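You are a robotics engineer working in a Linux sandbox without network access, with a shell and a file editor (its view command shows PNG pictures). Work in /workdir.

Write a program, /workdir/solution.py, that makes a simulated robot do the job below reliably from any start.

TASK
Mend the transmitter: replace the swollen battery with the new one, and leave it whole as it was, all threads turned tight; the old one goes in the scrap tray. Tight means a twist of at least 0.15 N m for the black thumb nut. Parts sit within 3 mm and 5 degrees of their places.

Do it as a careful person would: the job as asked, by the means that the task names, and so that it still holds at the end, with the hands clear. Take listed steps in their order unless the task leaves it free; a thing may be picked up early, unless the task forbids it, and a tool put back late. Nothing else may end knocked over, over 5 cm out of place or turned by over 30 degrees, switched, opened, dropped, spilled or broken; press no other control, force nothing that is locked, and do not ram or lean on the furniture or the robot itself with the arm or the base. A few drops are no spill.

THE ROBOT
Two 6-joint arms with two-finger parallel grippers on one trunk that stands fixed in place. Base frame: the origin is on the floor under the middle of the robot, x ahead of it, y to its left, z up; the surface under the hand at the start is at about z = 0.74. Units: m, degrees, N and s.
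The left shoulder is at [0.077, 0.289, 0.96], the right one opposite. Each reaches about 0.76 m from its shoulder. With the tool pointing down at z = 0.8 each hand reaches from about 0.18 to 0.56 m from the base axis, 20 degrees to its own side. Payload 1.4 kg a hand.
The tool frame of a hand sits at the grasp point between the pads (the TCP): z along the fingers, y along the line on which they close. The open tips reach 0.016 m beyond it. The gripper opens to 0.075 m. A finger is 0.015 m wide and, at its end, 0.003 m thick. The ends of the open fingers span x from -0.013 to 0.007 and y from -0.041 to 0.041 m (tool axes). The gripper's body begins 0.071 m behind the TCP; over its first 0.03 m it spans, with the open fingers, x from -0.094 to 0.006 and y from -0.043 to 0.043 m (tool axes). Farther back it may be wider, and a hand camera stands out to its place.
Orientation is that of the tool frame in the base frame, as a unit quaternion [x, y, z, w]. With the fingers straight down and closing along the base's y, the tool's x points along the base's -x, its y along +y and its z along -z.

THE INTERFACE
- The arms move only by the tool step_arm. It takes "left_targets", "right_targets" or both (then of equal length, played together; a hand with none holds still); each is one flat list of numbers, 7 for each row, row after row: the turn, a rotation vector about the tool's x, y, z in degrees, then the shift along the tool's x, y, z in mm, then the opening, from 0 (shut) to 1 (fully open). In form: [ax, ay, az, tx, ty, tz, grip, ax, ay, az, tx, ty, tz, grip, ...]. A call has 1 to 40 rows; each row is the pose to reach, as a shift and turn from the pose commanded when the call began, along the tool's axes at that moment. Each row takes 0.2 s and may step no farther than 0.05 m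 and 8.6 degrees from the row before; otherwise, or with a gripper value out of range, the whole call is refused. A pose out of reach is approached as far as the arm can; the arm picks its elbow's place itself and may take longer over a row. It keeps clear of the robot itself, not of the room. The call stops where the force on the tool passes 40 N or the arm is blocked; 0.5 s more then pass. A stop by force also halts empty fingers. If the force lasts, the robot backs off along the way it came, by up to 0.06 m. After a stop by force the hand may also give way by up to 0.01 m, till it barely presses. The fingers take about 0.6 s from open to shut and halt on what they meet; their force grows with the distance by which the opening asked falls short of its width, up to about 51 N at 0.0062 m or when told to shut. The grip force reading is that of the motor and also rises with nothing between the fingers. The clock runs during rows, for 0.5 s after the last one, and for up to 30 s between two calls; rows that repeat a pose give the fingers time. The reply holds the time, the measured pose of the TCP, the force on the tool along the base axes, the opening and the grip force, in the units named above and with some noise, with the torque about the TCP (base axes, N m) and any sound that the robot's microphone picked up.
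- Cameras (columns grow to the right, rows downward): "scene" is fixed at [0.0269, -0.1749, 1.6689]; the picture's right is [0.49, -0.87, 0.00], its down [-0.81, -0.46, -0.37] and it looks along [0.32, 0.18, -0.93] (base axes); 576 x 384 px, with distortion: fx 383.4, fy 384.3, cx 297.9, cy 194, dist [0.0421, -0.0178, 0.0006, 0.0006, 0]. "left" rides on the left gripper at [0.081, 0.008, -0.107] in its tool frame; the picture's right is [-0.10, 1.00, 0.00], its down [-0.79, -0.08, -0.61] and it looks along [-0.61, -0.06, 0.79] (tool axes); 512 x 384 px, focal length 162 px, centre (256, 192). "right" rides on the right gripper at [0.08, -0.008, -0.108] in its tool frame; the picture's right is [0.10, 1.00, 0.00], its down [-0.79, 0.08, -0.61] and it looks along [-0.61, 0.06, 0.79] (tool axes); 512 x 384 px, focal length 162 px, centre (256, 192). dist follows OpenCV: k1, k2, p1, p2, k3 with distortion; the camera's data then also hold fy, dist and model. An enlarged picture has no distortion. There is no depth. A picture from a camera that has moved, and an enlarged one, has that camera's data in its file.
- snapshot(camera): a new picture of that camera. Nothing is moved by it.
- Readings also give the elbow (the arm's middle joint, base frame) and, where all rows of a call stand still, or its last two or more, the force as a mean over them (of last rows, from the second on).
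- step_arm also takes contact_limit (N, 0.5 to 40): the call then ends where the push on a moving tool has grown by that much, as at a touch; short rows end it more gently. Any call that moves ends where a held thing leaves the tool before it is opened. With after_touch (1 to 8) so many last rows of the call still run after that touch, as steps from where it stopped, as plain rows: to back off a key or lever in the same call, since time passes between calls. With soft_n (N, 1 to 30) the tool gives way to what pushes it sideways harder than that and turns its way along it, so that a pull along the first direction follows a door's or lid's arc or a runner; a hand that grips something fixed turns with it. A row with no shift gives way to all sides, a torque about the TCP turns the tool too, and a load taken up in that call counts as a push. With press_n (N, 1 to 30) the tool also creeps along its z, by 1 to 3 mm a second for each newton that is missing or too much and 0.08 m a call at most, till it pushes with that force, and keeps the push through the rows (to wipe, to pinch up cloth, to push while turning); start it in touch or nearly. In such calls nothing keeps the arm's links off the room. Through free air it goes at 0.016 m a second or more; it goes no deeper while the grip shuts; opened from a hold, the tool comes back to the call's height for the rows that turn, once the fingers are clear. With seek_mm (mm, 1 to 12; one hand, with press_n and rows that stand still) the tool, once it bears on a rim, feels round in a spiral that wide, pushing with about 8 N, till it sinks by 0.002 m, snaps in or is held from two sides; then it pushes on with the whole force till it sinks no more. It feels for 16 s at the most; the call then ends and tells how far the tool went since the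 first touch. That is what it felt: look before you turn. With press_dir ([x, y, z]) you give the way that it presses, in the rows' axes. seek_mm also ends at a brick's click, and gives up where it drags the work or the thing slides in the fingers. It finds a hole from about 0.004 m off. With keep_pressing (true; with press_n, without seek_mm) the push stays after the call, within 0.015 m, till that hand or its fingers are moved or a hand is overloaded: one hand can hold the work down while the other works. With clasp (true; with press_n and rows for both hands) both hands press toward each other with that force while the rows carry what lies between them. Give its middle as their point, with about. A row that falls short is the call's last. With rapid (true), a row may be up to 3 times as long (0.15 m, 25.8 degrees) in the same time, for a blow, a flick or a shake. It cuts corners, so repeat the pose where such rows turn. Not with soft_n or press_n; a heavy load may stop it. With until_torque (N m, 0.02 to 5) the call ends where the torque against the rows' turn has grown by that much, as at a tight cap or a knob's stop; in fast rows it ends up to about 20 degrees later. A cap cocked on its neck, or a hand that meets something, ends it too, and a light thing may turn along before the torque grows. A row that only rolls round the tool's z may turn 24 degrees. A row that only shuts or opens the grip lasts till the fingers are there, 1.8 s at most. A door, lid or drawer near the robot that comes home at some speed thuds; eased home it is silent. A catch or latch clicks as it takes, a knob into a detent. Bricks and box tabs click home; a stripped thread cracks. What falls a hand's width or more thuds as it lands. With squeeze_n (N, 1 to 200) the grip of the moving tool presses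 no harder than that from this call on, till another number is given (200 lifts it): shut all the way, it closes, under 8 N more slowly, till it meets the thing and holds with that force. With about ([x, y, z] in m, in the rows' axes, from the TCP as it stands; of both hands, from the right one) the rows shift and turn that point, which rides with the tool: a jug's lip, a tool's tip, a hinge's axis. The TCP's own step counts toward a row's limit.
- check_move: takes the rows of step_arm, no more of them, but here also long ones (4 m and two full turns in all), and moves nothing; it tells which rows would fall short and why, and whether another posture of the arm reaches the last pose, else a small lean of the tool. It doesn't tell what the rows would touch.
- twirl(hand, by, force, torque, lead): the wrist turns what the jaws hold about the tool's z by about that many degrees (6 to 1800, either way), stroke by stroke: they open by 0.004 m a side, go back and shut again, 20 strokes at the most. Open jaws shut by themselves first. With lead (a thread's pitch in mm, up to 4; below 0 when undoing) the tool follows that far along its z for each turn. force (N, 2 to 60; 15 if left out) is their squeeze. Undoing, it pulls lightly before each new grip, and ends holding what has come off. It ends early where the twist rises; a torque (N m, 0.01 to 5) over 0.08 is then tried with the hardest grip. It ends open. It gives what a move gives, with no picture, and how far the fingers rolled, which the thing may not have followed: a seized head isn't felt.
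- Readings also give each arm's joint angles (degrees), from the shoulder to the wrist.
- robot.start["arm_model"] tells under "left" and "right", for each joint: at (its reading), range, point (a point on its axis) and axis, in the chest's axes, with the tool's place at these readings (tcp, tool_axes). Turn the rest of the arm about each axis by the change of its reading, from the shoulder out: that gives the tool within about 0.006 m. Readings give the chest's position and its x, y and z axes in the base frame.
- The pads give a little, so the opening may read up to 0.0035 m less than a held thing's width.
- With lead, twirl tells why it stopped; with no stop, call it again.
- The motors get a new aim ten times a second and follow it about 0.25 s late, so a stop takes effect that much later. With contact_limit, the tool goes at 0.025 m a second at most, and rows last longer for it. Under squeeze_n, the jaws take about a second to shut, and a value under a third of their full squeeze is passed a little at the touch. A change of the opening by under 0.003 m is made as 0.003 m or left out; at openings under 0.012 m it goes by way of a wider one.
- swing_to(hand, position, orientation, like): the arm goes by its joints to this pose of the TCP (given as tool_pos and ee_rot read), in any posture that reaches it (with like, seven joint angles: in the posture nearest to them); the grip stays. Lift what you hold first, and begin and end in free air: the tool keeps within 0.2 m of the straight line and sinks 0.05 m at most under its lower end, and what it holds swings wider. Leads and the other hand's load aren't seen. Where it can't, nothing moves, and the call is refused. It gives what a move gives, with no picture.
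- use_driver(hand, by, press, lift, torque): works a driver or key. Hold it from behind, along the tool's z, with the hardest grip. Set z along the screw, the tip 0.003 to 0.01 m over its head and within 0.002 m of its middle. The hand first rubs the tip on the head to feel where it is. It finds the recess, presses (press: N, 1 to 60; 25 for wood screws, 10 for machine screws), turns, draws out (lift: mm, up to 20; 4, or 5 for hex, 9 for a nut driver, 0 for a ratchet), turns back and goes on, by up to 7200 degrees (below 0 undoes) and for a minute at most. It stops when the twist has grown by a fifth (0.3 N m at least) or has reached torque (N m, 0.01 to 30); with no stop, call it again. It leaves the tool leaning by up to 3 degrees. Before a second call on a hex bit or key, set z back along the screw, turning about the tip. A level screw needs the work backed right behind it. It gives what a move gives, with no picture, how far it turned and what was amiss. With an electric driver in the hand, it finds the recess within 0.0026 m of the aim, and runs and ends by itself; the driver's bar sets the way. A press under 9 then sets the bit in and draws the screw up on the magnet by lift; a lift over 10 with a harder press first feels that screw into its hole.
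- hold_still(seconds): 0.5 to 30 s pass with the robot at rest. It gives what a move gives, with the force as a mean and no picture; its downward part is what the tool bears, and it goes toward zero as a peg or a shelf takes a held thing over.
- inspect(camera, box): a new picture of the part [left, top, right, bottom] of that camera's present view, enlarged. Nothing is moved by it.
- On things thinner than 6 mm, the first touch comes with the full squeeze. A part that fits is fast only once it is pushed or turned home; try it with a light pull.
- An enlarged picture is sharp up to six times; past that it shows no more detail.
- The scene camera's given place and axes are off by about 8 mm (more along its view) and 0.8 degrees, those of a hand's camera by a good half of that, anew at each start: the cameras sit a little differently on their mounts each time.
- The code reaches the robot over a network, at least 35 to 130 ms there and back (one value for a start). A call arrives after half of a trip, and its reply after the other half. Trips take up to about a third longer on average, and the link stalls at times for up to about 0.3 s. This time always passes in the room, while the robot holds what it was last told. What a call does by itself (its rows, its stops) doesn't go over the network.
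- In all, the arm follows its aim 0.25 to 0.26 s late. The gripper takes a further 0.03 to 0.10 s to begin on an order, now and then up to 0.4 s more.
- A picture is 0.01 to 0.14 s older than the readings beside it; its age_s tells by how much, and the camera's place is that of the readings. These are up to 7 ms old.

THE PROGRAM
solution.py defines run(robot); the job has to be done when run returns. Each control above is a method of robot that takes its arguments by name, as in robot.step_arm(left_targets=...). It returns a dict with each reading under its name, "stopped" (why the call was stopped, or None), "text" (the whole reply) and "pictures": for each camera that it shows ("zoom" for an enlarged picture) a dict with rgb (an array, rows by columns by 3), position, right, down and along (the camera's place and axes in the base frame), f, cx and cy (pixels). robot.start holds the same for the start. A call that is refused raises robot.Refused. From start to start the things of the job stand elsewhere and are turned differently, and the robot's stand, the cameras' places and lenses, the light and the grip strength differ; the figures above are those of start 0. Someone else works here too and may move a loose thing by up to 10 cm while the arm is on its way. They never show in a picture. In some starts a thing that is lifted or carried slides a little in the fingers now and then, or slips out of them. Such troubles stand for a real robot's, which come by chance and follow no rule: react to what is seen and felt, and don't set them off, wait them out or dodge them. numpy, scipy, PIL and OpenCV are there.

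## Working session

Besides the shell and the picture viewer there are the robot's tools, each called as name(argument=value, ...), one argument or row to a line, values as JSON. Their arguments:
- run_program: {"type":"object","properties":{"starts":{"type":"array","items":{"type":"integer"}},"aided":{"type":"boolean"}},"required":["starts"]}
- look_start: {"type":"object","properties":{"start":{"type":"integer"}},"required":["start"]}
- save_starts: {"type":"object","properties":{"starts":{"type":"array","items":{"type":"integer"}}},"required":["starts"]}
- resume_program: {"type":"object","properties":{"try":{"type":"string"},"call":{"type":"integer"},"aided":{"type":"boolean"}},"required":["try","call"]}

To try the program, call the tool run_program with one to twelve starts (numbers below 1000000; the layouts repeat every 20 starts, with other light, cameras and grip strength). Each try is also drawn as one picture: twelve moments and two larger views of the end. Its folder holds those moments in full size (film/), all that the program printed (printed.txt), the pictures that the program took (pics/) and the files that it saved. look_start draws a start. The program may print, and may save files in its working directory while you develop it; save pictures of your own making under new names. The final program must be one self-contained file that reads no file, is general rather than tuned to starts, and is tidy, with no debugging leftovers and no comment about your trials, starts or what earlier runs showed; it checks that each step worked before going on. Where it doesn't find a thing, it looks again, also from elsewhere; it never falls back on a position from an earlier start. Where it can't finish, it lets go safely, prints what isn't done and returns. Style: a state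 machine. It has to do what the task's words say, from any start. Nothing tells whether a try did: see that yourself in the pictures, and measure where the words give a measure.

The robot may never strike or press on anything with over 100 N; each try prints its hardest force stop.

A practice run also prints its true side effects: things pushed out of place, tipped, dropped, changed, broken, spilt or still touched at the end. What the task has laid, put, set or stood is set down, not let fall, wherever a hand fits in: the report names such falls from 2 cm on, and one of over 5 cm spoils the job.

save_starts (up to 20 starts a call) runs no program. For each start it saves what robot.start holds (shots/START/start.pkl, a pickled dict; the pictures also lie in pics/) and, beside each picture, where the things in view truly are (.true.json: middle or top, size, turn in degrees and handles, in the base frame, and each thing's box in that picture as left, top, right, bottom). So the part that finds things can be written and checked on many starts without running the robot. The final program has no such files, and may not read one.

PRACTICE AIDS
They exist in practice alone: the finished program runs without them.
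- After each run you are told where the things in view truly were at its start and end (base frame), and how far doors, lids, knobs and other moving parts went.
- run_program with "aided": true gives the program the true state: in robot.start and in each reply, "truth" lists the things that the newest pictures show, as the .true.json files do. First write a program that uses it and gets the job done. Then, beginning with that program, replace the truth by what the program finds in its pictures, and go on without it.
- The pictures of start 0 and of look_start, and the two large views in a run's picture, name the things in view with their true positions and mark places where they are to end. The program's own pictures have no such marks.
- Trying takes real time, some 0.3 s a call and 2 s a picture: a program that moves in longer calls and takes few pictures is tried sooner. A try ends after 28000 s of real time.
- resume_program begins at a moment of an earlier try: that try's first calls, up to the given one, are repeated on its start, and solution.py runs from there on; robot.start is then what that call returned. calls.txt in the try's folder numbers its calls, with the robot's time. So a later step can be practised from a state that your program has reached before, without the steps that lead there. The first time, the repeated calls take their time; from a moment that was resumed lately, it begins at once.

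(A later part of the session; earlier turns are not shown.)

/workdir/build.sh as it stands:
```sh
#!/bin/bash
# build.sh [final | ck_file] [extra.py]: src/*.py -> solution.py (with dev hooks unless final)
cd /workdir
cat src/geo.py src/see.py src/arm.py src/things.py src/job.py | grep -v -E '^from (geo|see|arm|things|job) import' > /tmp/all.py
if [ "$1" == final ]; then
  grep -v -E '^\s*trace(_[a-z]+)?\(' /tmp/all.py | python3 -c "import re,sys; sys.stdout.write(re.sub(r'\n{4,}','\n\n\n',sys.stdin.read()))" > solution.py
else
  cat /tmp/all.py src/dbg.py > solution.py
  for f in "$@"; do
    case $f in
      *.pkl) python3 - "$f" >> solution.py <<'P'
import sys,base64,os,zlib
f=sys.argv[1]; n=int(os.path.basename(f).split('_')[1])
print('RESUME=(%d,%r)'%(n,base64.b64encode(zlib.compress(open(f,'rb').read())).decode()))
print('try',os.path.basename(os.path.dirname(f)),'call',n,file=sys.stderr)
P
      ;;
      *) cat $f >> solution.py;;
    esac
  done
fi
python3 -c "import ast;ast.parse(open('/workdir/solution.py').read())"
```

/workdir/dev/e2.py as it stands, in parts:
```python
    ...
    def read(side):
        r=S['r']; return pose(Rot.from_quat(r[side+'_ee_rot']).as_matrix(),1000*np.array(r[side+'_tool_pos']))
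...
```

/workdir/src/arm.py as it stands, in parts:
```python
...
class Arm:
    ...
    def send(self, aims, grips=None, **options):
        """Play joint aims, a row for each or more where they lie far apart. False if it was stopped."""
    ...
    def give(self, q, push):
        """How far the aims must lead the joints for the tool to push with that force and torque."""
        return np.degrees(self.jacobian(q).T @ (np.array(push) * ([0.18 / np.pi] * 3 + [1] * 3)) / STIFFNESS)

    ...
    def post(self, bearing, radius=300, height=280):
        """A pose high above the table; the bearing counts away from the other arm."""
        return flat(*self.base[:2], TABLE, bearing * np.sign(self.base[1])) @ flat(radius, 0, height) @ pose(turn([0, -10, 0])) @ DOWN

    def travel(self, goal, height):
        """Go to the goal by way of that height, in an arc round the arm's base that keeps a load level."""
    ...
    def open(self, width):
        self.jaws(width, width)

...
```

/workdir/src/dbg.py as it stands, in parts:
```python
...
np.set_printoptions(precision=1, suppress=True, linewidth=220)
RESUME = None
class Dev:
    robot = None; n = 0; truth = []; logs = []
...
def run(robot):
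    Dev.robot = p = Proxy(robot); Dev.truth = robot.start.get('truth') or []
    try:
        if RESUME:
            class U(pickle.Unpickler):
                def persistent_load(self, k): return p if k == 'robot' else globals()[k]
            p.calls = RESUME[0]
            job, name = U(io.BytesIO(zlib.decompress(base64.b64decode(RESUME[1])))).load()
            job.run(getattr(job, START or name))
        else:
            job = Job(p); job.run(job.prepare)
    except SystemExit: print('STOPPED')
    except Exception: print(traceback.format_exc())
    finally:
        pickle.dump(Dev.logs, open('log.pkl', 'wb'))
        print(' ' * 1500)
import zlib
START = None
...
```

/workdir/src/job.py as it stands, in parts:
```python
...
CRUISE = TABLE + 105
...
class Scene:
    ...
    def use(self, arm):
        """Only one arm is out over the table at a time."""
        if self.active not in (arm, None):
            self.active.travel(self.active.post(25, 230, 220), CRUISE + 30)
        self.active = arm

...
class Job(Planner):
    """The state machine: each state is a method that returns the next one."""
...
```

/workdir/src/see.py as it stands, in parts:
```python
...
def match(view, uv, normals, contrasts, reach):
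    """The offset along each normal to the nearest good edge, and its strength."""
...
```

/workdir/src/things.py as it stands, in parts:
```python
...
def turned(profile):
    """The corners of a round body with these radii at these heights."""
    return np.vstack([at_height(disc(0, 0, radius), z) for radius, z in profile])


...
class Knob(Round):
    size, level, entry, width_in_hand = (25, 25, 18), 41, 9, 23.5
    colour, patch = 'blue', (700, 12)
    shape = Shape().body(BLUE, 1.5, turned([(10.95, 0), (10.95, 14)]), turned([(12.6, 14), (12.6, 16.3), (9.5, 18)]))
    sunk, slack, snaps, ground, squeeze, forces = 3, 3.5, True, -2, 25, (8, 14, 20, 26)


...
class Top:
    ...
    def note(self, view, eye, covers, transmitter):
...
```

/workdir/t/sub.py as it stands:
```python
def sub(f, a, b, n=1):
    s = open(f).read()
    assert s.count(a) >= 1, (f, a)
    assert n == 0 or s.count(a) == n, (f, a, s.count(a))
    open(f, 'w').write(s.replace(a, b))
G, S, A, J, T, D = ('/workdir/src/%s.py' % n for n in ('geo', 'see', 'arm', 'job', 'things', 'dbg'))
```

```bash
cd /workdir && raw(){ awk -v a=$2 -v b=$3 '{ if ($1 ~ /^[0-9]+$/) n=$1; if (n>=a && n<=b) print }' runs/$1/printed.txt | grep -E " \. [lr]|dipped|sunk|align|##" | sed -E 's/ +/ /g; s/\[ /[/g' | cut -c1-150; }; raw 024_start1 989 1030; echo; raw 024_start19 1222 1240
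```

```text
 991 . l t1078 [308.8 220.4 813.7 y-97.4 t0.6] F [0.7 0.1 0. ] Mz 0.0 w23.6 lead [-0.65 0.4 -0.03 0.15 -0.29 -0.72]
 993 align [1.3 1.5 16.9 y0.0 t0.6] miss [4. -3.3] h [7.9]
 994 . l t1079 [311.5 221.2 813.2 y-96.2 t0.7] F [-2.1 0.3 -0.4] Mz -0.01 w23.6 lead [-0.39 0. -0.79 -0.02 0.19 -0.61]
 995 align [-0.9 2.8 16.6 y0.0 t0.7] miss [1.6 -1.8] h [7.6]
 996 . l t1080 [314.9 221.0 813.7 y-95.7 t0.9] F [-2.6 0.5 -0.3] Mz -0.02 w23.6 lead [-0.49 0.06 -0.74 0.26 0.35 -0.44]
 997 align [-3.2 5.8 16.9 y-0.0 t0.9] miss [-0.6 1.1] h [7.9]
 998 . l t1081 [314.2 221.8 813.7 y-95.9 t0.9] F [-2.1 0.3 0. ] Mz -0.02 w23.6 lead [-0.62 0.04 -0.8 0.53 0.06 -1.2 ]
 999 align [-3.2 4.8 17.0 y-0.0 t1.0] miss [-0.6 0. ] h [8.]
1000 . l t1083 [311.7 221.3 813.0 y-95.8 t0.9] F [2.2 -0.2 -0.2] Mz 0.0 w23.6 lead [-0.02 -0.32 -0.24 0.44 -0.43 -1.51]
1001 . l t1083 [311.8 221.1 812.9 y-95.9 t1.0] F [0.4 0.2 -0.8] Mz -0.04 w23.6 lead [-0.33 0.14 -0.83 0.55 -0.07 -0.97]
1002 align [-1.0 3.2 16.0 y-0.0 t1.0] miss [1.4 -1. ] h [7.]
1003 . l t1084 [312.9 222.3 812.6 y-95.6 t1.3] F [0. 0.1 -1.5] Mz -0.04 w23.6 lead [-0.51 0.2 -0.86 0.4 0.11 -0.47]
1004 align [-2.6 3.6 15.7 y-0.0 t1.3] miss [-0.4 -0.4] h [6.7]
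1005 . l t1085 [312.9 221.5 812.4 y-95.7 t1.2] F [0.3 -0.3 -1.6] Mz -0.02 w23.6 lead [-0.39 0.09 -0.81 0.55 -0.15 -0.89]
1006 align [-2.6 3.6 15.9 y-0.0 t1.3] miss [-0.3 -0.5] h [6.9]
1007 . l t1086 [312.9 221.3 812.7 y-95.7 t1.3] F [-0.7 -0.1 -0.3] Mz -0.02 w23.6 lead [-0.45 0.16 -0.86 0.55 -0.26 -0.91]
1008 align [-2.6 3.7 15.8 y-0.0 t1.3] miss [-0.3 -0.4] h [6.8]
1009 . l t1087 [312.6 221.1 812.6 y-95.7 t1.2] F [-0.8 1.2 -0.5] Mz -0.01 w23.6 lead [-0.4 0.12 -0.81 0.42 -0.4 -0.97]
1010 align [-2.4 3.8 15.8 y-0.0 t1.2] miss [-0.2 -0.3] h [6.8]
1012 . l t1088 [312.4 221.0 812.2 y-95.8 t1.2] F [-1.6 -0.1 0.6] Mz 0.01 w23.6 lead [-0.37 0.94 -0.75 0.44 -0.02 -0.86]
1013 . l t1089 [311.3 220.1 810.2 y-95.8 t1.0] F [-1.5 0.6 0.4] Mz 0.05 w23.6 lead [-0.19 0.68 -0.55 0.24 0.01 -1.19]
1014 . l t1090 [310.6 219.5 809.5 y-95.9 t1.0] F [-1.4 0.9 0.1] Mz 0.0 w23.6 lead [-0.29 0.94 -0.83 0.48 0.05 -1.03]
1015 . l t1091 [309.2 218.2 807.7 y-96.0 t1.2] F [-2.7 0.8 -0.4] Mz 0.01 w23.6 lead [-0.14 0.89 -0.77 0.45 0.09 -1.13]
1016 . l t1091 [309.4 217.9 807.6 y-96.0 t1.1] F [-1.4 0.8 1.7] Mz -0.03 w23.6 lead [-0.44 1.23 -0.77 0.51 0.14 -0.92]
1017 . l t1092 [309.4 217.6 807.5 y-96.0 t1.6] F [-1.9 1.4 2.9] Mz 0.02 w23.6 lead [-0.32 1.19 -0.24 -0.19 -0.04 -1.07]
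1018 . l t1093 [309.7 217.5 807.4 y-96.0 t2.0] F [-2.2 1.2 4. ] Mz -0.02 w23.6 lead [-0.45 1.14 -0.26 -0.09 0.07 -0.91]
1019 . l t1094 [309.8 217.6 807.4 y-96.0 t2.5] F [-1.5 0.5 4.5] Mz -0.02 w23.6 lead [-0.5 1.11 -0.26 -0.16 0.09 -0.91]
1020 . l t1095 [309.9 217.6 807.4 y-96.1 t3.1] F [-2.5 0.9 4.5] Mz -0.04 w23.6 lead [-0.49 1. -0.17 -0.23 0.12 -0.8 ]
1021 . l t1095 [309.9 217.5 807.5 y-96.1 t3.3] F [-2. 1.3 3. ] Mz -0.05 w23.6 lead [-0.45 1.29 -0.64 0.28 0.1 -0.9 ]
1022 . l t1096 [310.0 217.7 807.8 y-96.1 t3.7] F [-1.1 1.5 3.2] Mz 0.02 w23.6 lead [-0.56 1.35 -0.31 -0.12 0.15 -0.85]
1023 . l t1097 [310.0 217.5 807.8 y-96.1 t4.3] F [-2.1 0.4 3.8] Mz 0.05 w23.6 lead [-0.46 1.24 -0.17 -0.27 0.14 -0.94]
1024 . l t1098 [309.9 217.4 807.8 y-96.1 t4.9] F [-2. 0.2 3.1] Mz -0.04 w23.6 lead [-0.45 1.25 -0.33 -0.09 0.1 -0.91]
1025 . l t1099 [309.9 217.4 807.9 y-96.1 t5.3] F [-1.1 1.1 2.9] Mz 0.02 w23.6 lead [-0.5 1.29 -0.34 -0.07 0.13 -0.88]
1027 dipped [2.3 3.0 11.0 y0.0 t5.3] [2.]
1029 . l t1100 [312.6 216.8 812.8 y-96.2 t4.9] F [1.4 0. -0.9] Mz -0.01 w23.6 lead [-0.47 -0.44 -0.9 0.47 0.12 -0.86]
1030 . l t1101 [313.3 216.0 812.9 y-96.3 t4.8] F [-0.2 0.6 0.6] Mz 0.0 w23.6 lead [-0.36 0.08 -0.73 0.59 0.14 -0.9 ]

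1223 . l t1267 [435.7 97.0 812.4 y68.9 t0.2] F [-2.2 2.3 0. ] Mz -0.01 w23.8 lead [-0.55 1. -0.52 0.42 0.32 -1.08]
1224 . l t1267 [436.0 96.2 811.9 y68.9 t0.2] F [-1.1 1.8 -1.2] Mz 0.0 w23.8 lead [-0.48 1.03 -0.62 0.64 0.22 -1.11]
1225 . l t1268 [435.9 96.2 811.5 y68.8 t0.2] F [-2.3 2. -0.3] Mz -0.02 w23.8 lead [-0.53 1.25 -0.93 0.78 0.2 -1.04]
1226 . l t1269 [435.7 96.2 809.5 y68.9 t0.3] F [-1.3 2.6 0.4] Mz 0.0 w23.8 lead [-0.53 1.05 -0.59 0.54 0.22 -1.13]
1227 . l t1270 [436.0 95.7 809.1 y68.8 t0.4] F [-0.8 -0.2 1.2] Mz 0.0 w23.8 lead [-0.49 1. -0.47 0.43 0.18 -1.05]
1228 . l t1270 [436.4 95.5 808.5 y68.8 t0.5] F [-1.9 1.2 0.7] Mz -0.04 w23.8 lead [-0.55 1.06 -0.69 0.67 0.21 -1.07]
1229 . l t1271 [436.9 95.5 808.1 y68.8 t0.6] F [-1.5 2. -0.5] Mz -0.03 w23.8 lead [-0.58 1.05 -0.53 0.48 0.23 -1.06]
1230 . l t1272 [437.2 95.4 807.8 y68.8 t0.6] F [-2.2 1.3 0. ] Mz 0.01 w23.8 lead [-0.55 1.21 -0.8 0.72 0.21 -1.07]
1231 . l t1273 [437.4 95.3 807.7 y68.8 t0.8] F [-2. 1.4 0.6] Mz 0.0 w23.8 lead [-0.55 1.25 -0.55 0.42 0.22 -1.07]
1232 . l t1274 [437.3 95.0 807.7 y68.8 t0.8] F [-2.3 2.5 0.8] Mz 0.0 w23.8 lead [-0.51 1.48 -0.85 0.7 0.23 -1.1 ]
1233 . l t1274 [437.6 94.0 807.9 y68.7 t1.4] F [0.7 0. 1.4] Mz 0.0 w23.8 lead [-0.46 0.96 0.52 -0.58 0.24 -1.08]
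1234 . l t1275 [437.6 93.9 807.8 y68.8 t1.5] F [-3.3 2.9 0.3] Mz -0.03 w23.8 lead [-0.51 1.09 -0.71 0.56 0.17 -1.14]
1235 . l t1276 [438.9 93.7 807.8 y68.7 t1.6] F [-2.9 0.8 0.6] Mz 0.01 w23.8 lead [-0.61 1.06 -0.37 0.46 0.2 -0.99]
1236 . l t1277 [439.6 92.6 808.1 y68.7 t1.7] F [-1.3 0.9 0.2] Mz -0.02 w23.8 lead [-0.49 0.97 -0.2 0.27 0.26 -1.1 ]
1238 dipped [7.1 6.0 11.5 y0.0 t1.5] [2.5]
1240 . l t1278 [443.7 90.0 816.8 y68.8 t1.3] F [1.1 -1.2 -2.4] Mz 0.02 w23.8 lead [-0.48 -0.88 0.11 0.04 0.16 -1.15]
```

```bash
cd /workdir && python3 - <<'P'
import re, numpy as np
np.set_printoptions(precision=2, suppress=True, linewidth=200)
for s in (1, 19):
    rows = []; print('start', s)
    for l in open(f'runs/024_start{s}/printed.txt'):
        m = re.match(r'\s*(\d+)\s+\. l .*F \[(.*?)\] Mz (\S+) .*lead \[(.*)\]', l)
        if m: rows.append([int(m[1])] + [float(x) for x in (m[2] + ' ' + m[3] + ' ' + m[4]).split()])
        if '== approach' in l or '##' in l and 'stop' in l or '== tighten' in l:
            if len(rows) > 6: r = np.array(rows); print('   ', int(r[0, 0]), len(r), 'F', r[:, 1:5].mean(0), 'lead', r[:, 5:].mean(0)); rows = []
            if '##' in l: print(l[:150].rstrip())
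P
```

```text
start 1
    3 20 F [-0.26 -0.27  1.87  0.  ] lead [ 0.11  0.35  0.16 -0.31  0.01 -0.19]
    48 19 F [-0.14 -0.33  0.94  0.  ] lead [ 0.02  0.35  0.32 -0.43 -0.13 -0.07]
    73 61 F [0.73 0.24 0.3  0.  ] lead [-0.08 -0.25  0.21 -0.38 -0.01  0.08]
    159 61 F [ 0.54 -0.17  0.34 -0.  ] lead [-0.13 -0.21  0.24 -0.26 -0.08  0.15]
    240 11 F [ 0.63  0.29  0.27 -0.  ] lead [-0.17  0.22  0.35 -0.63  0.21  0.29]
    256 14 F [-0.11  0.08  0.44  0.  ] lead [ 0.06  0.46  0.26 -0.43 -0.08 -0.06]
    276 16 F [-0.36  0.39  1.02 -0.01] lead [-0.04  0.27 -0.05 -0.24  0.1   0.12]
    300 13 F [-0.55 -0.19  0.51 -0.01] lead [-0.1   0.46 -0.24 -0.15  0.13  0.12]
    319 27 F [-0.52  0.3   1.16  0.01] lead [-0.08  0.58 -0.09 -0.01  0.03  0.01]
    366 23 F [-0.   -0.12  0.65  0.  ] lead [-0.03  0.49  0.06 -0.09  0.06  0.05]
    406 31 F [-0.32 -0.13 -0.24 -0.  ] lead [-0.1   0.37 -0.22 -0.3   0.07  0.08]
    458 28 F [-0.3   0.07  0.07 -0.01] lead [-0.07  0.21 -0.23 -0.21  0.1  -0.02]
    504 25 F [-0.5  -0.28  0.92  0.  ] lead [-0.01  0.52 -0.19 -0.16 -0.01 -0.15]
    549 44 F [1.17 0.36 0.02 0.01] lead [-0.25 -0.33  0.18 -0.12  0.08  0.17]
 615  ## step_arm ['stopped in row 10 (left hand): the torque grew by the amount asked; the commanded pose is now the measured one']
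    615 11 F [-0.08  0.37  0.58  0.  ] lead [-0.31 -1.04  1.19 -0.19  0.44 -6.52]
    633 49 F [-0.27  0.13  0.96 -0.  ] lead [-0.25 -0.17  0.56  0.02  0.49 -0.91]
    716 8 F [ 0.54 -0.06  0.53  0.  ] lead [-0.04 -0.78  1.2   0.08  0.31 -1.34]
    729 61 F [0.32 0.   0.12 0.01] lead [ 0.18 -0.83  0.85  0.09  0.32 -1.65]
 811  ## step_arm ['stopped in row 3 (left hand): the torque grew by the amount asked; the commanded pose is now the measured one']
    811 11 F [-0.2   0.09  0.69  0.06] lead [ -2.    -0.14   0.18  -0.1    0.16 -16.61]
    826 87 F [-0.19  0.02  1.37  0.  ] lead [-0.56  0.9  -0.8   0.24  0.25 -0.81]
start 19
    3 17 F [-0.49  0.19  0.32 -0.  ] lead [-0.06  0.21  0.18  0.15  0.25 -0.05]
    46 19 F [-0.11  0.14  1.42 -0.01] lead [ 0.11  0.37  0.19 -0.31  0.18 -0.12]
    71 17 F [-0.38  0.04  1.51 -0.  ] lead [-0.02  0.74 -0.25 -0.06 -0.12  0.06]
    94 53 F [ 0.68 -0.49  0.05 -0.  ] lead [ 0.13 -0.42  0.15 -0.31  0.15 -0.06]
    166 70 F [ 0.67 -0.63  0.03  0.01] lead [ 0.09 -0.6   0.26 -0.33 -0.02 -0.03]
    261 14 F [ 0.23 -0.11  0.8   0.01] lead [ 0.1   0.39  0.22 -0.43 -0.01 -0.06]
    280 12 F [-0.23  0.    0.44  0.  ] lead [ 0.16  0.16  0.66 -0.49 -0.13 -0.09]
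    298 28 F [-0.15  0.03  1.48 -0.  ] lead [ 0.05  0.48  0.19 -0.3   0.12 -0.01]
    392 27 F [-0.61  0.37  0.02 -0.01] lead [-0.02  0.23  0.08 -0.1  -0.01  0.05]
    440 32 F [ 0.09 -0.03 -0.42  0.01] lead [ 0.04 -0.24  0.2  -0.23  0.1  -0.08]
    492 46 F [-0.36  0.03  0.49  0.  ] lead [-0.08 -0.04  0.27 -0.11 -0.03  0.17]
    574 25 F [ 0.8  -0.22  0.18  0.  ] lead [-0.1  -0.54  0.34 -0.11 -0.02  0.16]
    610 25 F [-0.21  0.07  1.21  0.03] lead [-0.11  0.08  0.22 -0.27  0.28 -0.31]
    640 27 F [-0.03 -0.01  1.08  0.03] lead [-0.2  -0.02  0.3  -0.47  0.43 -0.2 ]
    672 17 F [-0.65 -0.25  2.02  0.04] lead [-0.21  0.46  0.07 -0.54  0.57 -0.33]
 691  ## step_arm ['stopped in row 4 (left hand): the torque grew by the amount asked; the commanded pose is now the measured one']
    691 11 F [ 0.15  0.29  0.35 -0.01] lead [ -1.18  -0.45   0.61  -0.17  -0.06 -15.2 ]
    707 7 F [ 0.16  0.14  0.41 -0.01] lead [ 0.15  0.29 -0.1   0.1  -0.15 -1.3 ]
 718  ## step_arm ['stopped in row 3 (left hand): the torque grew by the amount asked; the commanded pose is now the measured one']
    718 8 F [ 0.4  -0.1   0.51 -0.04] lead [ -1.84  -0.14  -0.15   0.38  -0.04 -25.5 ]
    730 34 F [-0.42  0.25  1.05  0.  ] lead [-0.34  0.81 -0.74  0.5   0.16 -1.38]
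    783 13 F [ 0.39 -0.44  0.17 -0.01] lead [-0.29 -0.14  0.31  0.02  0.01 -1.37]
    803 26 F [-0.57  0.03  1.37  0.03] lead [-0.36  0.37 -0.05 -0.18  0.27 -1.51]
    837 25 F [-0.94  0.3   1.11  0.02] lead [-0.38  0.63 -0.27  0.16  0.35 -1.64]
    868 31 F [-0.23 -0.11  1.2   0.01] lead [-0.32  0.36  0.18 -0.09  0.23 -1.62]
    909 13 F [-0.45  0.11  0.08  0.06] lead [-0.24  0.37 -0.03  0.15  0.2  -1.78]
    928 143 F [ 0.06 -0.12  0.64  0.  ] lead [-0.21  0.97 -1.01  0.51  0.16 -1.33]
```

```bash
cd /workdir && grep -h -E "screwed|== tighten|nut height" runs/024_start{1,19,13,0,14,6}/printed.txt | awk '{ if ($2=="screwed") printf "%d(%s) ", $3, $4; else if ($3=="tighten") printf "T "; else print "|", $4,$5,$6 }' | cut -c1-220; cat > x/hold.py <<'P'
def prepare(self):
    arm = self.arms[0]; self.use(arm)
    np.set_printoptions(precision=2)
    def est(r): return -arm.give(arm.q, r[arm.side + '_ft_force'] + r[arm.side + '_wrist_torque'])
    for bearing, radius, h in ((10, 300, 150), (-20, 400, 120), (30, 250, 130)):
        arm.travel(arm.post(bearing, radius, h), CRUISE)
        print('lead', arm.aim - arm.q, 'err', est(arm.reply) - (arm.aim - arm.q))
        for s in (0.5, 0.5, 2, 2, 5):
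            r = arm.robot.hold_still(seconds=s); arm.note(r)
            print('  hold', s, est(r) - (arm.aim - arm.q), r['left_ft_force'], r['left_wrist_torque'])
        arm.send([arm.aim] * 10); print('  rows', est(arm.reply) - (arm.aim - arm.q))
    print(r['text'][:700]); print([k for k in r])
Job.prepare = prepare
trace_move = lambda a: None
P
python3 - <<'P'
exec(open('/workdir/t/sub.py').read())
sub(T, "turned([(10.95, 0), (10.95, 14)]), turned([(12.6, 14), (12.6, 16.3), (9.5, 18)])", "turned([(11.35, 0), (11.35, 15.5)]), turned([(12.5, 15.5), (12.5, 16.5), (9.5, 18)])")
sub(D, "        print(' ' * 1500)\n", "        print(' ' * PAD)\n")
sub(D, "RESUME = None\n", "RESUME = None; PAD = 1500\n")
P
./build.sh x/hold.py
```

```text
1899(0.00) 1687(0.00) 1477(0.02) 1266(0.04) 1055(0.09) 844(0.06) 633(0.03) 422(0.08) 212(0.06) 61(0.00) T | [0.0 -0.0 0.2
2045(0.12) T 1840(0.06) 1634(0.00) 1428(0.07) 1222(0.00) 1016(0.00) 811(0.00) 605(0.00) 399(0.02) 356(0.17) T | [0.0 -0.0 0.5
1914(0.04) 1701(0.02) 1488(0.07) 1276(0.11) T 1063(0.04) 851(0.13) T 638(0.05) 425(0.10) T 367(0.00) T | [1.5 0.1 2.3
345(0.01) T | [0.0 0.0 0.2
1948(0.04) 1732(0.11) T 1517(0.07) 1301(0.11) T 1085(0.14) T 870(0.09) 654(0.01) 438(0.13) T | [0.0 0.0 0.9
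2088(0.00) 1880(0.07) 1671(0.00) 1463(0.12) T 1254(0.02) 1045(0.07) 836(0.07) 626(0.06) 418(0.16) T | [1.5 0.1 2.3
413(0.00) T | [1.5 0.1 2.3
1922(0.14) T 1708(0.08) 1494(0.08) 1280(0.13) T 1067(0.06) 853(0.07) 639(0.10) 425(0.08) 296(0.00) T | [0.0 0.0 0.9
1960(0.03) 1743(0.12) T 1526(0.07) 1309(0.09) 1091(0.07) 874(0.08) 656(0.01) 440(0.11) T 312(0.00) T | [0.0 0.0 -0.7
1923(0.05) 1709(0.05) 1495(0.00) 1281(0.04) 1067(0.08) 853(0.10) 640(0.03) 426(0.09) 212(0.01) 89(0.00) T | [0.0 -0.0 -1.1
```

run_program(
  starts=[1,19],
  aided=true,
)

```text
start 1: the program ran to its end; ended at 59 s after 22 calls; force stops 0; side effects: none; picture: runs/025_start1/film.png
truly, at the start (base frame, m): transmitter housing middle [0.367, 0.253, 0.766], turned -129.0 degrees; screen board middle [0.338, 0.276, 0.774], turned -129.0 degrees; orange key pad middle [0.313, 0.296, 0.776], turned -129.0 degrees; white face plate middle [0.338, 0.276, 0.785], turned -129.0 degrees; new battery middle [0.474, -0.048, 0.749], turned 171.0 degrees; black thumb nut middle [0.346, 0.35, 0.786], turned -129.0 degrees; black thumb nut middle [0.268, 0.253, 0.786], turned -129.0 degrees; blue stick knob middle [0.387, 0.311, 0.79], turned -129.0 degrees; blue stick knob middle [0.314, 0.221, 0.79], turned -129.0 degrees; scrap top [0.335, -0.22, 0.744], turned -90.0 degrees; scrap tray middle [0.335, -0.22, 0.754], turned -90.0 degrees
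truly, at the end (base frame, m): transmitter housing middle [0.367, 0.253, 0.766], turned -129.0 degrees; screen board middle [0.338, 0.276, 0.774], turned -129.0 degrees; orange key pad middle [0.313, 0.296, 0.776], turned -129.0 degrees; white face plate middle [0.338, 0.276, 0.785], turned -129.0 degrees; new battery middle [0.474, -0.048, 0.749], turned 171.0 degrees; black thumb nut middle [0.346, 0.35, 0.786], turned -129.0 degrees; black thumb nut middle [0.268, 0.253, 0.786], turned -129.0 degrees; blue stick knob middle [0.387, 0.311, 0.79], turned -129.0 degrees; blue stick knob middle [0.314, 0.221, 0.79], turned -129.0 degrees; scrap top [0.335, -0.22, 0.744], turned -90.0 degrees; scrap tray middle [0.335, -0.22, 0.754], turned -90.0 degrees
.3, 0.7]
left_mean force: [1.26, 0.28, -0.05]
left_wrist_torque: [0.02, -0.01, -0.03]
left_grip_width: 0.075
left_grip_force: 0.1
left_joint angles: [-30.3, 0.7, 0.0, 128.7, 40.5, 90.5, 0.4]
left_elbow: [0.0799, 0.3119, 1.2241]
right_tool_pos: [0.2687, -0.3969, 0.9569]
right_ee_rot: [0.214, 0.973, -0.022, 0.085]
right_ft_force: [0.6, -0.9, 0.2]
right_mean force: [0.72, -0.04, 0.43]
right_wrist_torque: [-0.04, 0.0, 0.0]
right_grip_width: 0.075
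right_grip_force: 0.2
right_joint angles: [-24.7, -8.7, 0.0, 116.9, 61.7, 90.3, 0.0]
right_elbow: [0.0421, -0.2921, 1.2209]
chest posit
['stopped', 'text', 'time_s', 'left_tool_pos', 'left_ee_rot', 'left_ft_force', 'left_mean force', 'left_wrist_torque', 'left_grip_width', 'left_grip_force', 'left_joint angles', 'left_elbow', 'right_tool_pos', 'right_ee_rot', 'right_ft_force', 'right_mean force', 'right_wrist_torque', 'right_grip_width', 'right_grip_force', 'right_joint angles', 'right_elbow', 'chest position', 'chest axes', 'truth', 'pictures']

start 19: the program ran to its end; ended at 58 s after 22 calls; force stops 0; side effects: none; picture: runs/025_start19/film.png
truly, at the start (base frame, m): transmitter housing middle [0.539, 0.083, 0.766], turned -28.0 degrees; screen board middle [0.522, 0.05, 0.774], turned -28.0 degrees; orange key pad middle [0.507, 0.022, 0.776], turned -28.0 degrees; white face plate middle [0.522, 0.05, 0.785], turned -28.0 degrees; new battery middle [0.51, -0.129, 0.749], turned -68.0 degrees; black thumb nut middle [0.448, 0.044, 0.786], turned -28.0 degrees; black thumb nut middle [0.558, -0.014, 0.786], turned -28.0 degrees; blue stick knob middle [0.478, 0.092, 0.79], turned -28.0 degrees; blue stick knob middle [0.581, 0.037, 0.79], turned -28.0 degrees; scrap top [0.435, -0.27, 0.744], turned -90.0 degrees; scrap tray middle [0.435, -0.27, 0.754], turned -90.0 degrees
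truly, at the end (base frame, m): transmitter housing middle [0.539, 0.083, 0.766], turned -28.0 degrees; screen board middle [0.522, 0.05, 0.774], turned -28.0 degrees; orange key pad middle [0.507, 0.022, 0.776], turned -28.0 degrees; white face plate middle [0.522, 0.05, 0.785], turned -28.0 degrees; new battery middle [0.51, -0.129, 0.749], turned -68.0 degrees; black thumb nut middle [0.448, 0.044, 0.786], turned -28.0 degrees; black thumb nut middle [0.558, -0.014, 0.786], turned -28.0 degrees; blue stick knob middle [0.478, 0.092, 0.79], turned -28.0 degrees; blue stick knob middle [0.581, 0.037, 0.79], turned -28.0 degrees; scrap top [0.435, -0.27, 0.744], turned -90.0 degrees; scrap tray middle [0.435, -0.27, 0.754], turned -90.0 degrees
7, -0.5]
left_mean force: [1.44, 0.47, 0.01]
left_wrist_torque: [0.0, 0.0, 0.0]
left_grip_width: 0.0749
left_grip_force: 0.0
left_joint angles: [-30.3, 1.2, 0.0, 128.7, 40.6, 90.4, 0.5]
left_elbow: [0.082, 0.3131, 1.2241]
right_tool_pos: [0.2663, -0.3956, 0.9599]
right_ee_rot: [0.214, 0.973, -0.02, 0.086]
right_ft_force: [0.6, 0.3, 1.1]
right_mean force: [0.69, -0.18, 0.42]
right_wrist_torque: [0.01, 0.0, -0.02]
right_grip_width: 0.0749
right_grip_force: 0.0
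right_joint angles: [-24.7, -9.4, 0.0, 116.9, 62.4, 90.1, 0.0]
right_elbow: [0.0392, -0.2901, 1.2201]
chest position: [
['stopped', 'text', 'time_s', 'left_tool_pos', 'left_ee_rot', 'left_ft_force', 'left_mean force', 'left_wrist_torque', 'left_grip_width', 'left_grip_force', 'left_joint angles', 'left_elbow', 'right_tool_pos', 'right_ee_rot', 'right_ft_force', 'right_mean force', 'right_wrist_torque', 'right_grip_width', 'right_grip_force', 'right_joint angles', 'right_elbow', 'chest position', 'chest axes', 'truth', 'pictures']
```

```bash
cd /workdir && cat runs/025_start1/printed.txt | cut -c1-200 | grep -v '^ *$'; grep -E "^lead|hold|rows" runs/025_start19/printed.txt | cut -c1-110
```

```text
   0 == prepare t=0 cpu=0  None
lead [ 0.33  0.06  0.98 -0.67  0.09  0.06] err [-0.37  0.12 -0.84  0.42 -0.14  0.03]
  hold 0.5 [-0.38  0.19 -0.74  0.61 -0.43  0.14] [0.0, 0.3, 1.3] [0.01, 0.02, -0.02]
  hold 0.5 [-0.22 -0.08 -0.96  0.62  0.55 -0.22] [0.2, -0.5, 0.0] [-0.03, 0.03, 0.0]
  hold 2 [-0.17  0.16 -0.8   0.33  0.72  0.04] [0.0, -0.6, 1.1] [-0.04, 0.02, -0.05]
  hold 2 [-0.31  0.3  -0.82 -0.3   0.33  0.05] [-0.7, -0.1, 1.7] [-0.07, -0.02, -0.03]
  hold 5 [-0.31  0.19 -0.71  1.12 -0.11 -0.01] [0.3, 0.1, 0.8] [0.0, 0.0, -0.01]
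  rows [-0.41  0.17 -0.74  0.4  -0.31  0.25]
lead [ 0.1   1.03 -1.04  0.46  0.12 -0.21] err [-0.15 -1.19  0.46 -3.88 -0.33  0.08]
  hold 0.5 [-0.1  -0.94  0.7  -2.85 -0.14  0.22] [-1.8, 0.7, 0.6] [-0.02, -0.05, 0.0]
  hold 0.5 [ 0.34 -1.09  0.49 -3.62  1.37 -0.  ] [-2.8, -0.5, 0.2] [-0.03, -0.04, -0.03]
  hold 2 [-0.23 -1.18  0.37 -3.77 -0.47  0.37] [-2.1, 1.3, -0.1] [-0.02, 0.0, -0.01]
  hold 2 [ 0.21 -0.97  0.44 -3.76  1.09 -0.15] [-2.7, -0.2, 0.6] [-0.03, -0.01, 0.01]
  hold 5 [-0.11 -0.92  0.38 -3.81 -0.02  0.2 ] [-2.4, 0.8, 0.7] [-0.01, -0.02, 0.0]
  rows [-0.34 -0.88  0.51 -2.83 -0.79  0.41]
lead [ 0.04 -0.43  0.47  0.34 -0.23  0.05] err [-0.09  0.51 -0.14  1.57 -0.02 -0.35]
  hold 0.5 [ 0.13  0.5   0.02  2.48  0.93 -0.13] [2.0, 0.4, -0.6] [0.01, -0.02, -0.01]
  hold 0.5 [ 0.09  0.63  0.18  2.56  0.56 -0.17] [2.0, 0.5, 0.4] [0.04, 0.0, 0.01]
  hold 2 [0.01 0.62 0.   1.17 0.27 0.04] [0.9, 0.5, 0.8] [0.0, -0.01, -0.01]
  hold 2 [-0.03  0.64  0.24  2.2  -0.03  0.04] [1.4, 1.1, 0.8] [0.01, -0.01, 0.0]
  hold 5 [0.14 0.55 0.11 1.47 0.5  0.06] [1.2, 0.3, 0.7] [0.02, -0.01, -0.03]
  rows [ 0.11  0.39  0.11  2.5   0.62 -0.26]
time_s: 56.6
left_tool_pos: [0.2747, 0.4268, 0.8706]
left_ee_rot: [-0.263, 0.961, 0.027, 0.084]
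left_ft_force: [1.2, 0.3, 0.7]
left_mean force: [1.26, 0.28, -0.05]
left_wrist_torque: [0.02, -0.01, -0.03]
left_grip_width: 0.075
left_grip_force: 0.1
left_joint angles: [-30.3, 0.7, 0.0, 128.7, 40.5, 90.5, 0.4]
left_elbow: [0.0799, 0.3119, 1.2241]
right_tool_pos: [0.2687, -0.3969, 0.9569]
right_ee_rot: [0.214, 0.973, -0.022, 0.085]
right_ft_force: [0.6, -0.9, 0.2]
right_mean force: [0.72, -0.04, 0.43]
right_wrist_torque: [-0.04, 0.0, 0.0]
right_grip_width: 0.075
right_grip_force: 0.2
right_joint angles: [-24.7, -8.7, 0.0, 116.9, 61.7, 90.3, 0.0]
right_elbow: [0.0421, -0.2921, 1.2209]
chest posit
['stopped', 'text', 'time_s', 'left_tool_pos', 'left_ee_rot', 'left_ft_force', 'left_mean force', 'left_wrist_torque', 'left_grip_width', 'left_grip_force', 'left_joint angles', 'left_elbow', 'right_t
lead [-0.36  0.66 -0.02 -0.16  0.49  0.64] err [ 0.47 -0.66  0.01 -0.06 -0.1  -0.51]
  hold 0.5 [ 0.27 -0.47  0.11 -0.43 -0.75 -0.44] [-0.5, 0.4, 1.0] [-0.03, -0.01, -0.02]
  hold 0.5 [ 0.23 -0.39  0.24 -0.07 -1.08 -0.36] [-0.2, 0.6, 1.3] [0.0, 0.01, -0.02]
  hold 2 [ 0.3  -0.54  0.09 -0.31 -0.9  -0.37] [-0.3, 0.4, 0.6] [-0.01, 0.02, -0.03]
  hold 2 [ 0.33 -0.49  0.2   0.2  -0.79 -0.29] [0.1, 0.3, 0.7] [0.0, 0.03, -0.04]
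  hold 5 [ 0.34 -0.49  0.27  0.92 -0.86 -0.22] [0.5, 0.4, 0.2] [0.02, 0.0, -0.06]
  rows [ 0.28 -0.2   0.44  0.11 -0.72 -0.46]
lead [-0.46  0.95 -0.88  0.47  0.29  0.39] err [ 0.38 -1.31 -0.03 -5.4  -0.51 -0.33]
  hold 0.5 [ 0.69 -1.32  0.02 -5.4   0.67 -0.56] [-3.7, 0.4, -0.4] [-0.03, -0.02, -0.01]
  hold 0.5 [ 0.4  -1.24  0.28 -3.47 -0.32 -0.36] [-2.0, 0.8, -0.5] [-0.01, 0.0, 0.0]
  hold 2 [ 0.34 -1.21  0.16 -3.98 -0.45 -0.2 ] [-2.3, 1.2, -0.4] [-0.03, 0.0, -0.02]
  hold 2 [ 0.33 -1.21  0.11 -3.96 -0.5  -0.31] [-2.4, 1.2, -0.5] [-0.03, -0.03, 0.0]
  hold 5 [ 0.43 -1.03  0.26 -3.11 -0.17 -0.33] [-1.9, 0.7, -0.1] [-0.03, -0.02, -0.01]
  rows [-0.08 -1.29  0.31 -1.64 -2.13  0.4 ]
lead [ 0.02 -0.92  0.46  0.3  -0.22 -0.11] err [ 0.24  0.85 -0.12  2.7   1.48 -0.11]
  hold 0.5 [-0.08  0.85 -0.14  1.93 -0.35  0.05] [1.3, 1.1, -0.8] [0.03, 0.04, 0.03]
  hold 0.5 [ 0.16  0.95 -0.13  1.24  1.13 -0.32] [1.5, -0.3, 0.0] [0.0, 0.01, 0.03]
  hold 2 [ 0.05  1.07 -0.19  0.26  0.5   0.03] [0.5, -0.1, 0.8] [0.01, 0.0, 0.0]
  hold 2 [ 0.2   0.86 -0.08  2.26  1.17 -0.11] [2.0, 0.1, -0.9] [-0.01, -0.01, -0.01]
  hold 5 [-0.01  0.84 -0.34  0.56 -0.25  0.18] [0.3, 0.7, -0.5] [0.0, 0.0, 0.0]
  rows [ 0.11  0.93 -0.27  0.01  0.44 -0.12]
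```

```bash
cd /workdir
cat > x/swing.py <<'P'
def prepare(self):
    arm = self.arms[0]; self.use(arm)
    np.set_printoptions(precision=2)
    def centre():
        q, leads = arm.aim.copy(), []
        for way in (1, -1) * 3:
            arm.send([q + way * 1.5, q + way * 2.5, q + way * 2.5]); leads.append(arm.aim - arm.q)
        arm.send([q])
        return np.mean(leads, 0), np.mean(leads[::2], 0) - np.mean(leads, 0)
    for bearing, radius, h in ((10, 300, 150), (-20, 400, 120)):
        arm.travel(arm.post(bearing, radius, h), CRUISE)
        print('base', *centre())
        for k in range(2):
            arm.aim = arm.aim + np.array([1, -1, 1, -2, 1, 2]) * (1 - 2 * k) * 0.7
            T, q, t = arm.read, arm.q, arm.reply['time_s']
            r = arm.robot.swing_to(hand='left', position=[float(x) / 1000 for x in T[:3, 3]], orientation=[float(x) for x in Rotation.from_matrix(T[:3, :3]).as_quat()], like=arm.reply['left_joint angles'])
            arm.note(r); arm.aim = q
            print('  swung', arm.q - q, r['time_s'] - t, r['left_grip_width']); print('  then', *centre())
Job.prepare = prepare
trace_move = lambda a: None
PAD = 0
P
./build.sh x/swing.py
```

```text
(no output)
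```

run_program(
  starts=[1],
  aided=true,
)

```text
start 1: the program ran to its end; ended at 67 s after 49 calls; force stops 0; side effects: none; picture: runs/026_start1/film.png
truly, at the start (base frame, m): transmitter housing middle [0.367, 0.253, 0.766], turned -129.0 degrees; screen board middle [0.338, 0.276, 0.774], turned -129.0 degrees; orange key pad middle [0.313, 0.296, 0.776], turned -129.0 degrees; white face plate middle [0.338, 0.276, 0.785], turned -129.0 degrees; new battery middle [0.474, -0.048, 0.749], turned 171.0 degrees; black thumb nut middle [0.346, 0.35, 0.786], turned -129.0 degrees; black thumb nut middle [0.268, 0.253, 0.786], turned -129.0 degrees; blue stick knob middle [0.387, 0.311, 0.79], turned -129.0 degrees; blue stick knob middle [0.314, 0.221, 0.79], turned -129.0 degrees; scrap top [0.335, -0.22, 0.744], turned -90.0 degrees; scrap tray middle [0.335, -0.22, 0.754], turned -90.0 degrees
truly, at the end (base frame, m): transmitter housing middle [0.367, 0.253, 0.766], turned -129.0 degrees; screen board middle [0.338, 0.276, 0.774], turned -129.0 degrees; orange key pad middle [0.313, 0.296, 0.776], turned -129.0 degrees; white face plate middle [0.338, 0.276, 0.785], turned -129.0 degrees; new battery middle [0.474, -0.048, 0.749], turned 171.0 degrees; black thumb nut middle [0.346, 0.35, 0.786], turned -129.0 degrees; black thumb nut middle [0.268, 0.253, 0.786], turned -129.0 degrees; blue stick knob middle [0.387, 0.311, 0.79], turned -129.0 degrees; blue stick knob middle [0.314, 0.221, 0.79], turned -129.0 degrees; scrap top [0.335, -0.22, 0.744], turned -90.0 degrees; scrap tray middle [0.335, -0.22, 0.754], turned -90.0 degrees; leaflet middle [0.747, 0.072, 0.873], turned -93.0 degrees
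   0 == prepare t=0 cpu=1  None
base [-0.05 -0.09  0.15 -0.27  0.07  0.01] [0.12 0.5  0.57 0.36 0.3  0.29]
  swung [-0.02 -0.03  0.07 -0.07 -0.11 -0.04] 0.8000000000000007 0.075
  then [ 0.09 -0.02 -0.02 -0.09 -0.11 -0.05] [0.21 0.62 0.46 0.28 0.31 0.37]
  swung [ 0.06  0.1  -0.02  0.12 -0.15 -0.07] 0.8000000000000007 0.075
  then [ 0.02 -0.21  0.12  0.    0.05  0.07] [0.3  0.65 0.25 0.58 0.24 0.35]
base [-0.07 -0.23  0.3  -0.25  0.05  0.04] [0.15 0.65 0.6  0.33 0.45 0.41]
  swung [-0.1  -0.05  0.04 -0.03  0.02 -0.01] 0.8000000000000043 0.075
  then [ 0.16 -0.   -0.2  -0.   -0.08 -0.21] [0.1  0.79 0.45 0.37 0.49 0.48]
  swung [ 0.   -0.06  0.02  0.02 -0.1   0.  ] 0.8000000000000043 0.075
  then [ 0.08 -0.06  0.09 -0.31 -0.05 -0.14] [0.18 0.65 0.73 0.13 0.35 0.34]
```

```bash
cd /workdir && for s in 1 18 19 0 13 14 6; do awk -v s=$s '/== tighten/{printf "\n%s T: ", s; on=1; next} /== /{on=0} /\. l /{for(i=1;i<=NF;i++) if($i=="Mz"){mz=$(i+1); w=$(i+2)}} on && / twist /{printf "%s/%s%s ", mz, $3, (w>"w21.5"?w:"")} /screwed/{printf "[%s]", mz}' runs/024_start$s/printed.txt; done | sed -E 's/0\././g' | cut -c1-200
```

```text
[.03][.02][.02][.04][.01][.04][.03][.04][.05][-.18]
1 T: .23/.26w21.9 [.03]
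1 T: .05/.07w21.9 .06/.08w21.9 .05/.08w21.9 .04/.10w21.9 .01/.07w21.9 .04/.03w21.9 .04/.05w21.9 .03/.08w21.9 .02/.03w21.9 .07/.00w21.9 .01/.00w21.9 .01/.00w21.9 [.07][.0][.06][.05][.05][.03][.02][.04]
1 T: .23/.15 .29/.24 .27/.30 [.08][.03][.05]
18 T: .06/.08 .07/.06 .06/.00 .03/.06 .04/.06 .04/.02 .05/.02 .03/.05 .06/.08 .05/.08 .01/.12 .06/.10 [.09][.05][.04][.05][.02][.09]
18 T: .16/.13 .22/.17 .33/.27 [.05][.09][.06][.01][.08][.04][.01][.02][.04][-.11]
18 T: .13/.31w22.1 [.02][.05][.06][.03]
19 T: .02/.08 .02/.03 .04/.02 .06/.09 .05/.06 .05/.05 .02/.09 .08/.05 .04/.09 .07/.04 .06/.10 .02/.07 [.04][.06]
19 T: .09/.00w22.0 .04/.00w22.0 .07/.01w22.0 .05/.00w22.0 .06/.00w21.6 .05/.07w21.6 .06/.04w21.6 .08/.12w21.6 .07/.05w21.6 .04/.07w21.6 .05/.09w21.6 .04/.07w21.6 [.07][.02]
19 T: .08/.10 .06/.06 .05/.01 .09/.08 .06/.04 .05/.02 .08/.04 .07/.02 .08/.08 .08/.05 .06/.05 .0/.03 [-.09]
19 T: -.03/.26 .21/.39 [-.22]
19 T: .06/.30w21.6 [.06][.04]
19 T: .05/.02 .05/.00 .03/.02 .05/.00 .03/.06 .04/.08 .02/.06 .04/.06 .02/.05 .06/.03 .05/.08 .11/.11 [.05][.06]
19 T: .09/.04w22.0 .05/.10w22.0 .03/.05w22.0 .04/.06w22.0 .05/.09w22.0 .04/.10w22.0 .04/.10w22.0 .04/.11w21.6 .04/.09w21.6 .06/.08w21.6 .07/.06w21.6 .06/.08w21.6 [.07]
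19 T: .01/.05 .02/.07 .04/.00 .05/.10 .03/.04 .06/.06 .05/.06 .05/.11 .01/.04 .03/.05 .06/.09 .06/.09 [.02][.04][.02]
19 T: .14/.11w21.6 .12/.13w21.6 .16/.23w21.6 .26/.30w21.6 [.05]
0 T: .1/.04w21.8 .04/.06w21.8 .08/.05w21.8 .03/.05w21.8 .05/.06w21.8 .04/.08w21.8 .08/.07w21.8 .06/.06w21.8 .05/.08w21.8 .05/.09w21.8 .04/.08w21.8 .03/.08w21.8 [.05][.07][.06]
0 T: .05/.11 .06/.10 .05/.08 .06/.01 .07/.09 .07/.08 .02/.09 .04/.13 .06/.10 .05/.05 .04/.11 .05/.12 [.04][.04][.06][.05][-.15]
0 T: .18/.46 [.06][.06][.05][.04]
13 T: .01/.00 .05/.00 .08/.00 .01/.04 .01/.05 .04/.02 .04/.04 .03/.06 .09/.03 .01/.02 .0/.05 .01/.02 [.04][.03][.08][.06][.1]
13 T: .18/.12 .16/.19 .19/.22 .24/.29 [-.11]
13 T: .2/.21w21.8 .09/.10w21.8 -.07/.00 .27/.26 [.05][.06]
14 T: .05/.00 .01/.08 .0/.03 .06/.00 .04/.02 .08/.00 .02/.01 .06/.04 .08/.09 .04/.06 .04/.05 .02/.09 [.06][.07][.06][.03][.05][.05]
14 T: .05/.00 .04/.02 .04/.02 .02/.00 .03/.03 .05/.03 .05/.00 .03/.05 .07/.07 .05/.05 .08/.06 .06/.09 [-.09]
14 T: .03/.00 .15/.22 .23/.22 .24/.29 [.06][.05][.06][.03][.04][.06][.02][.08][.06][-.1]
6 T: .19/.31 
```

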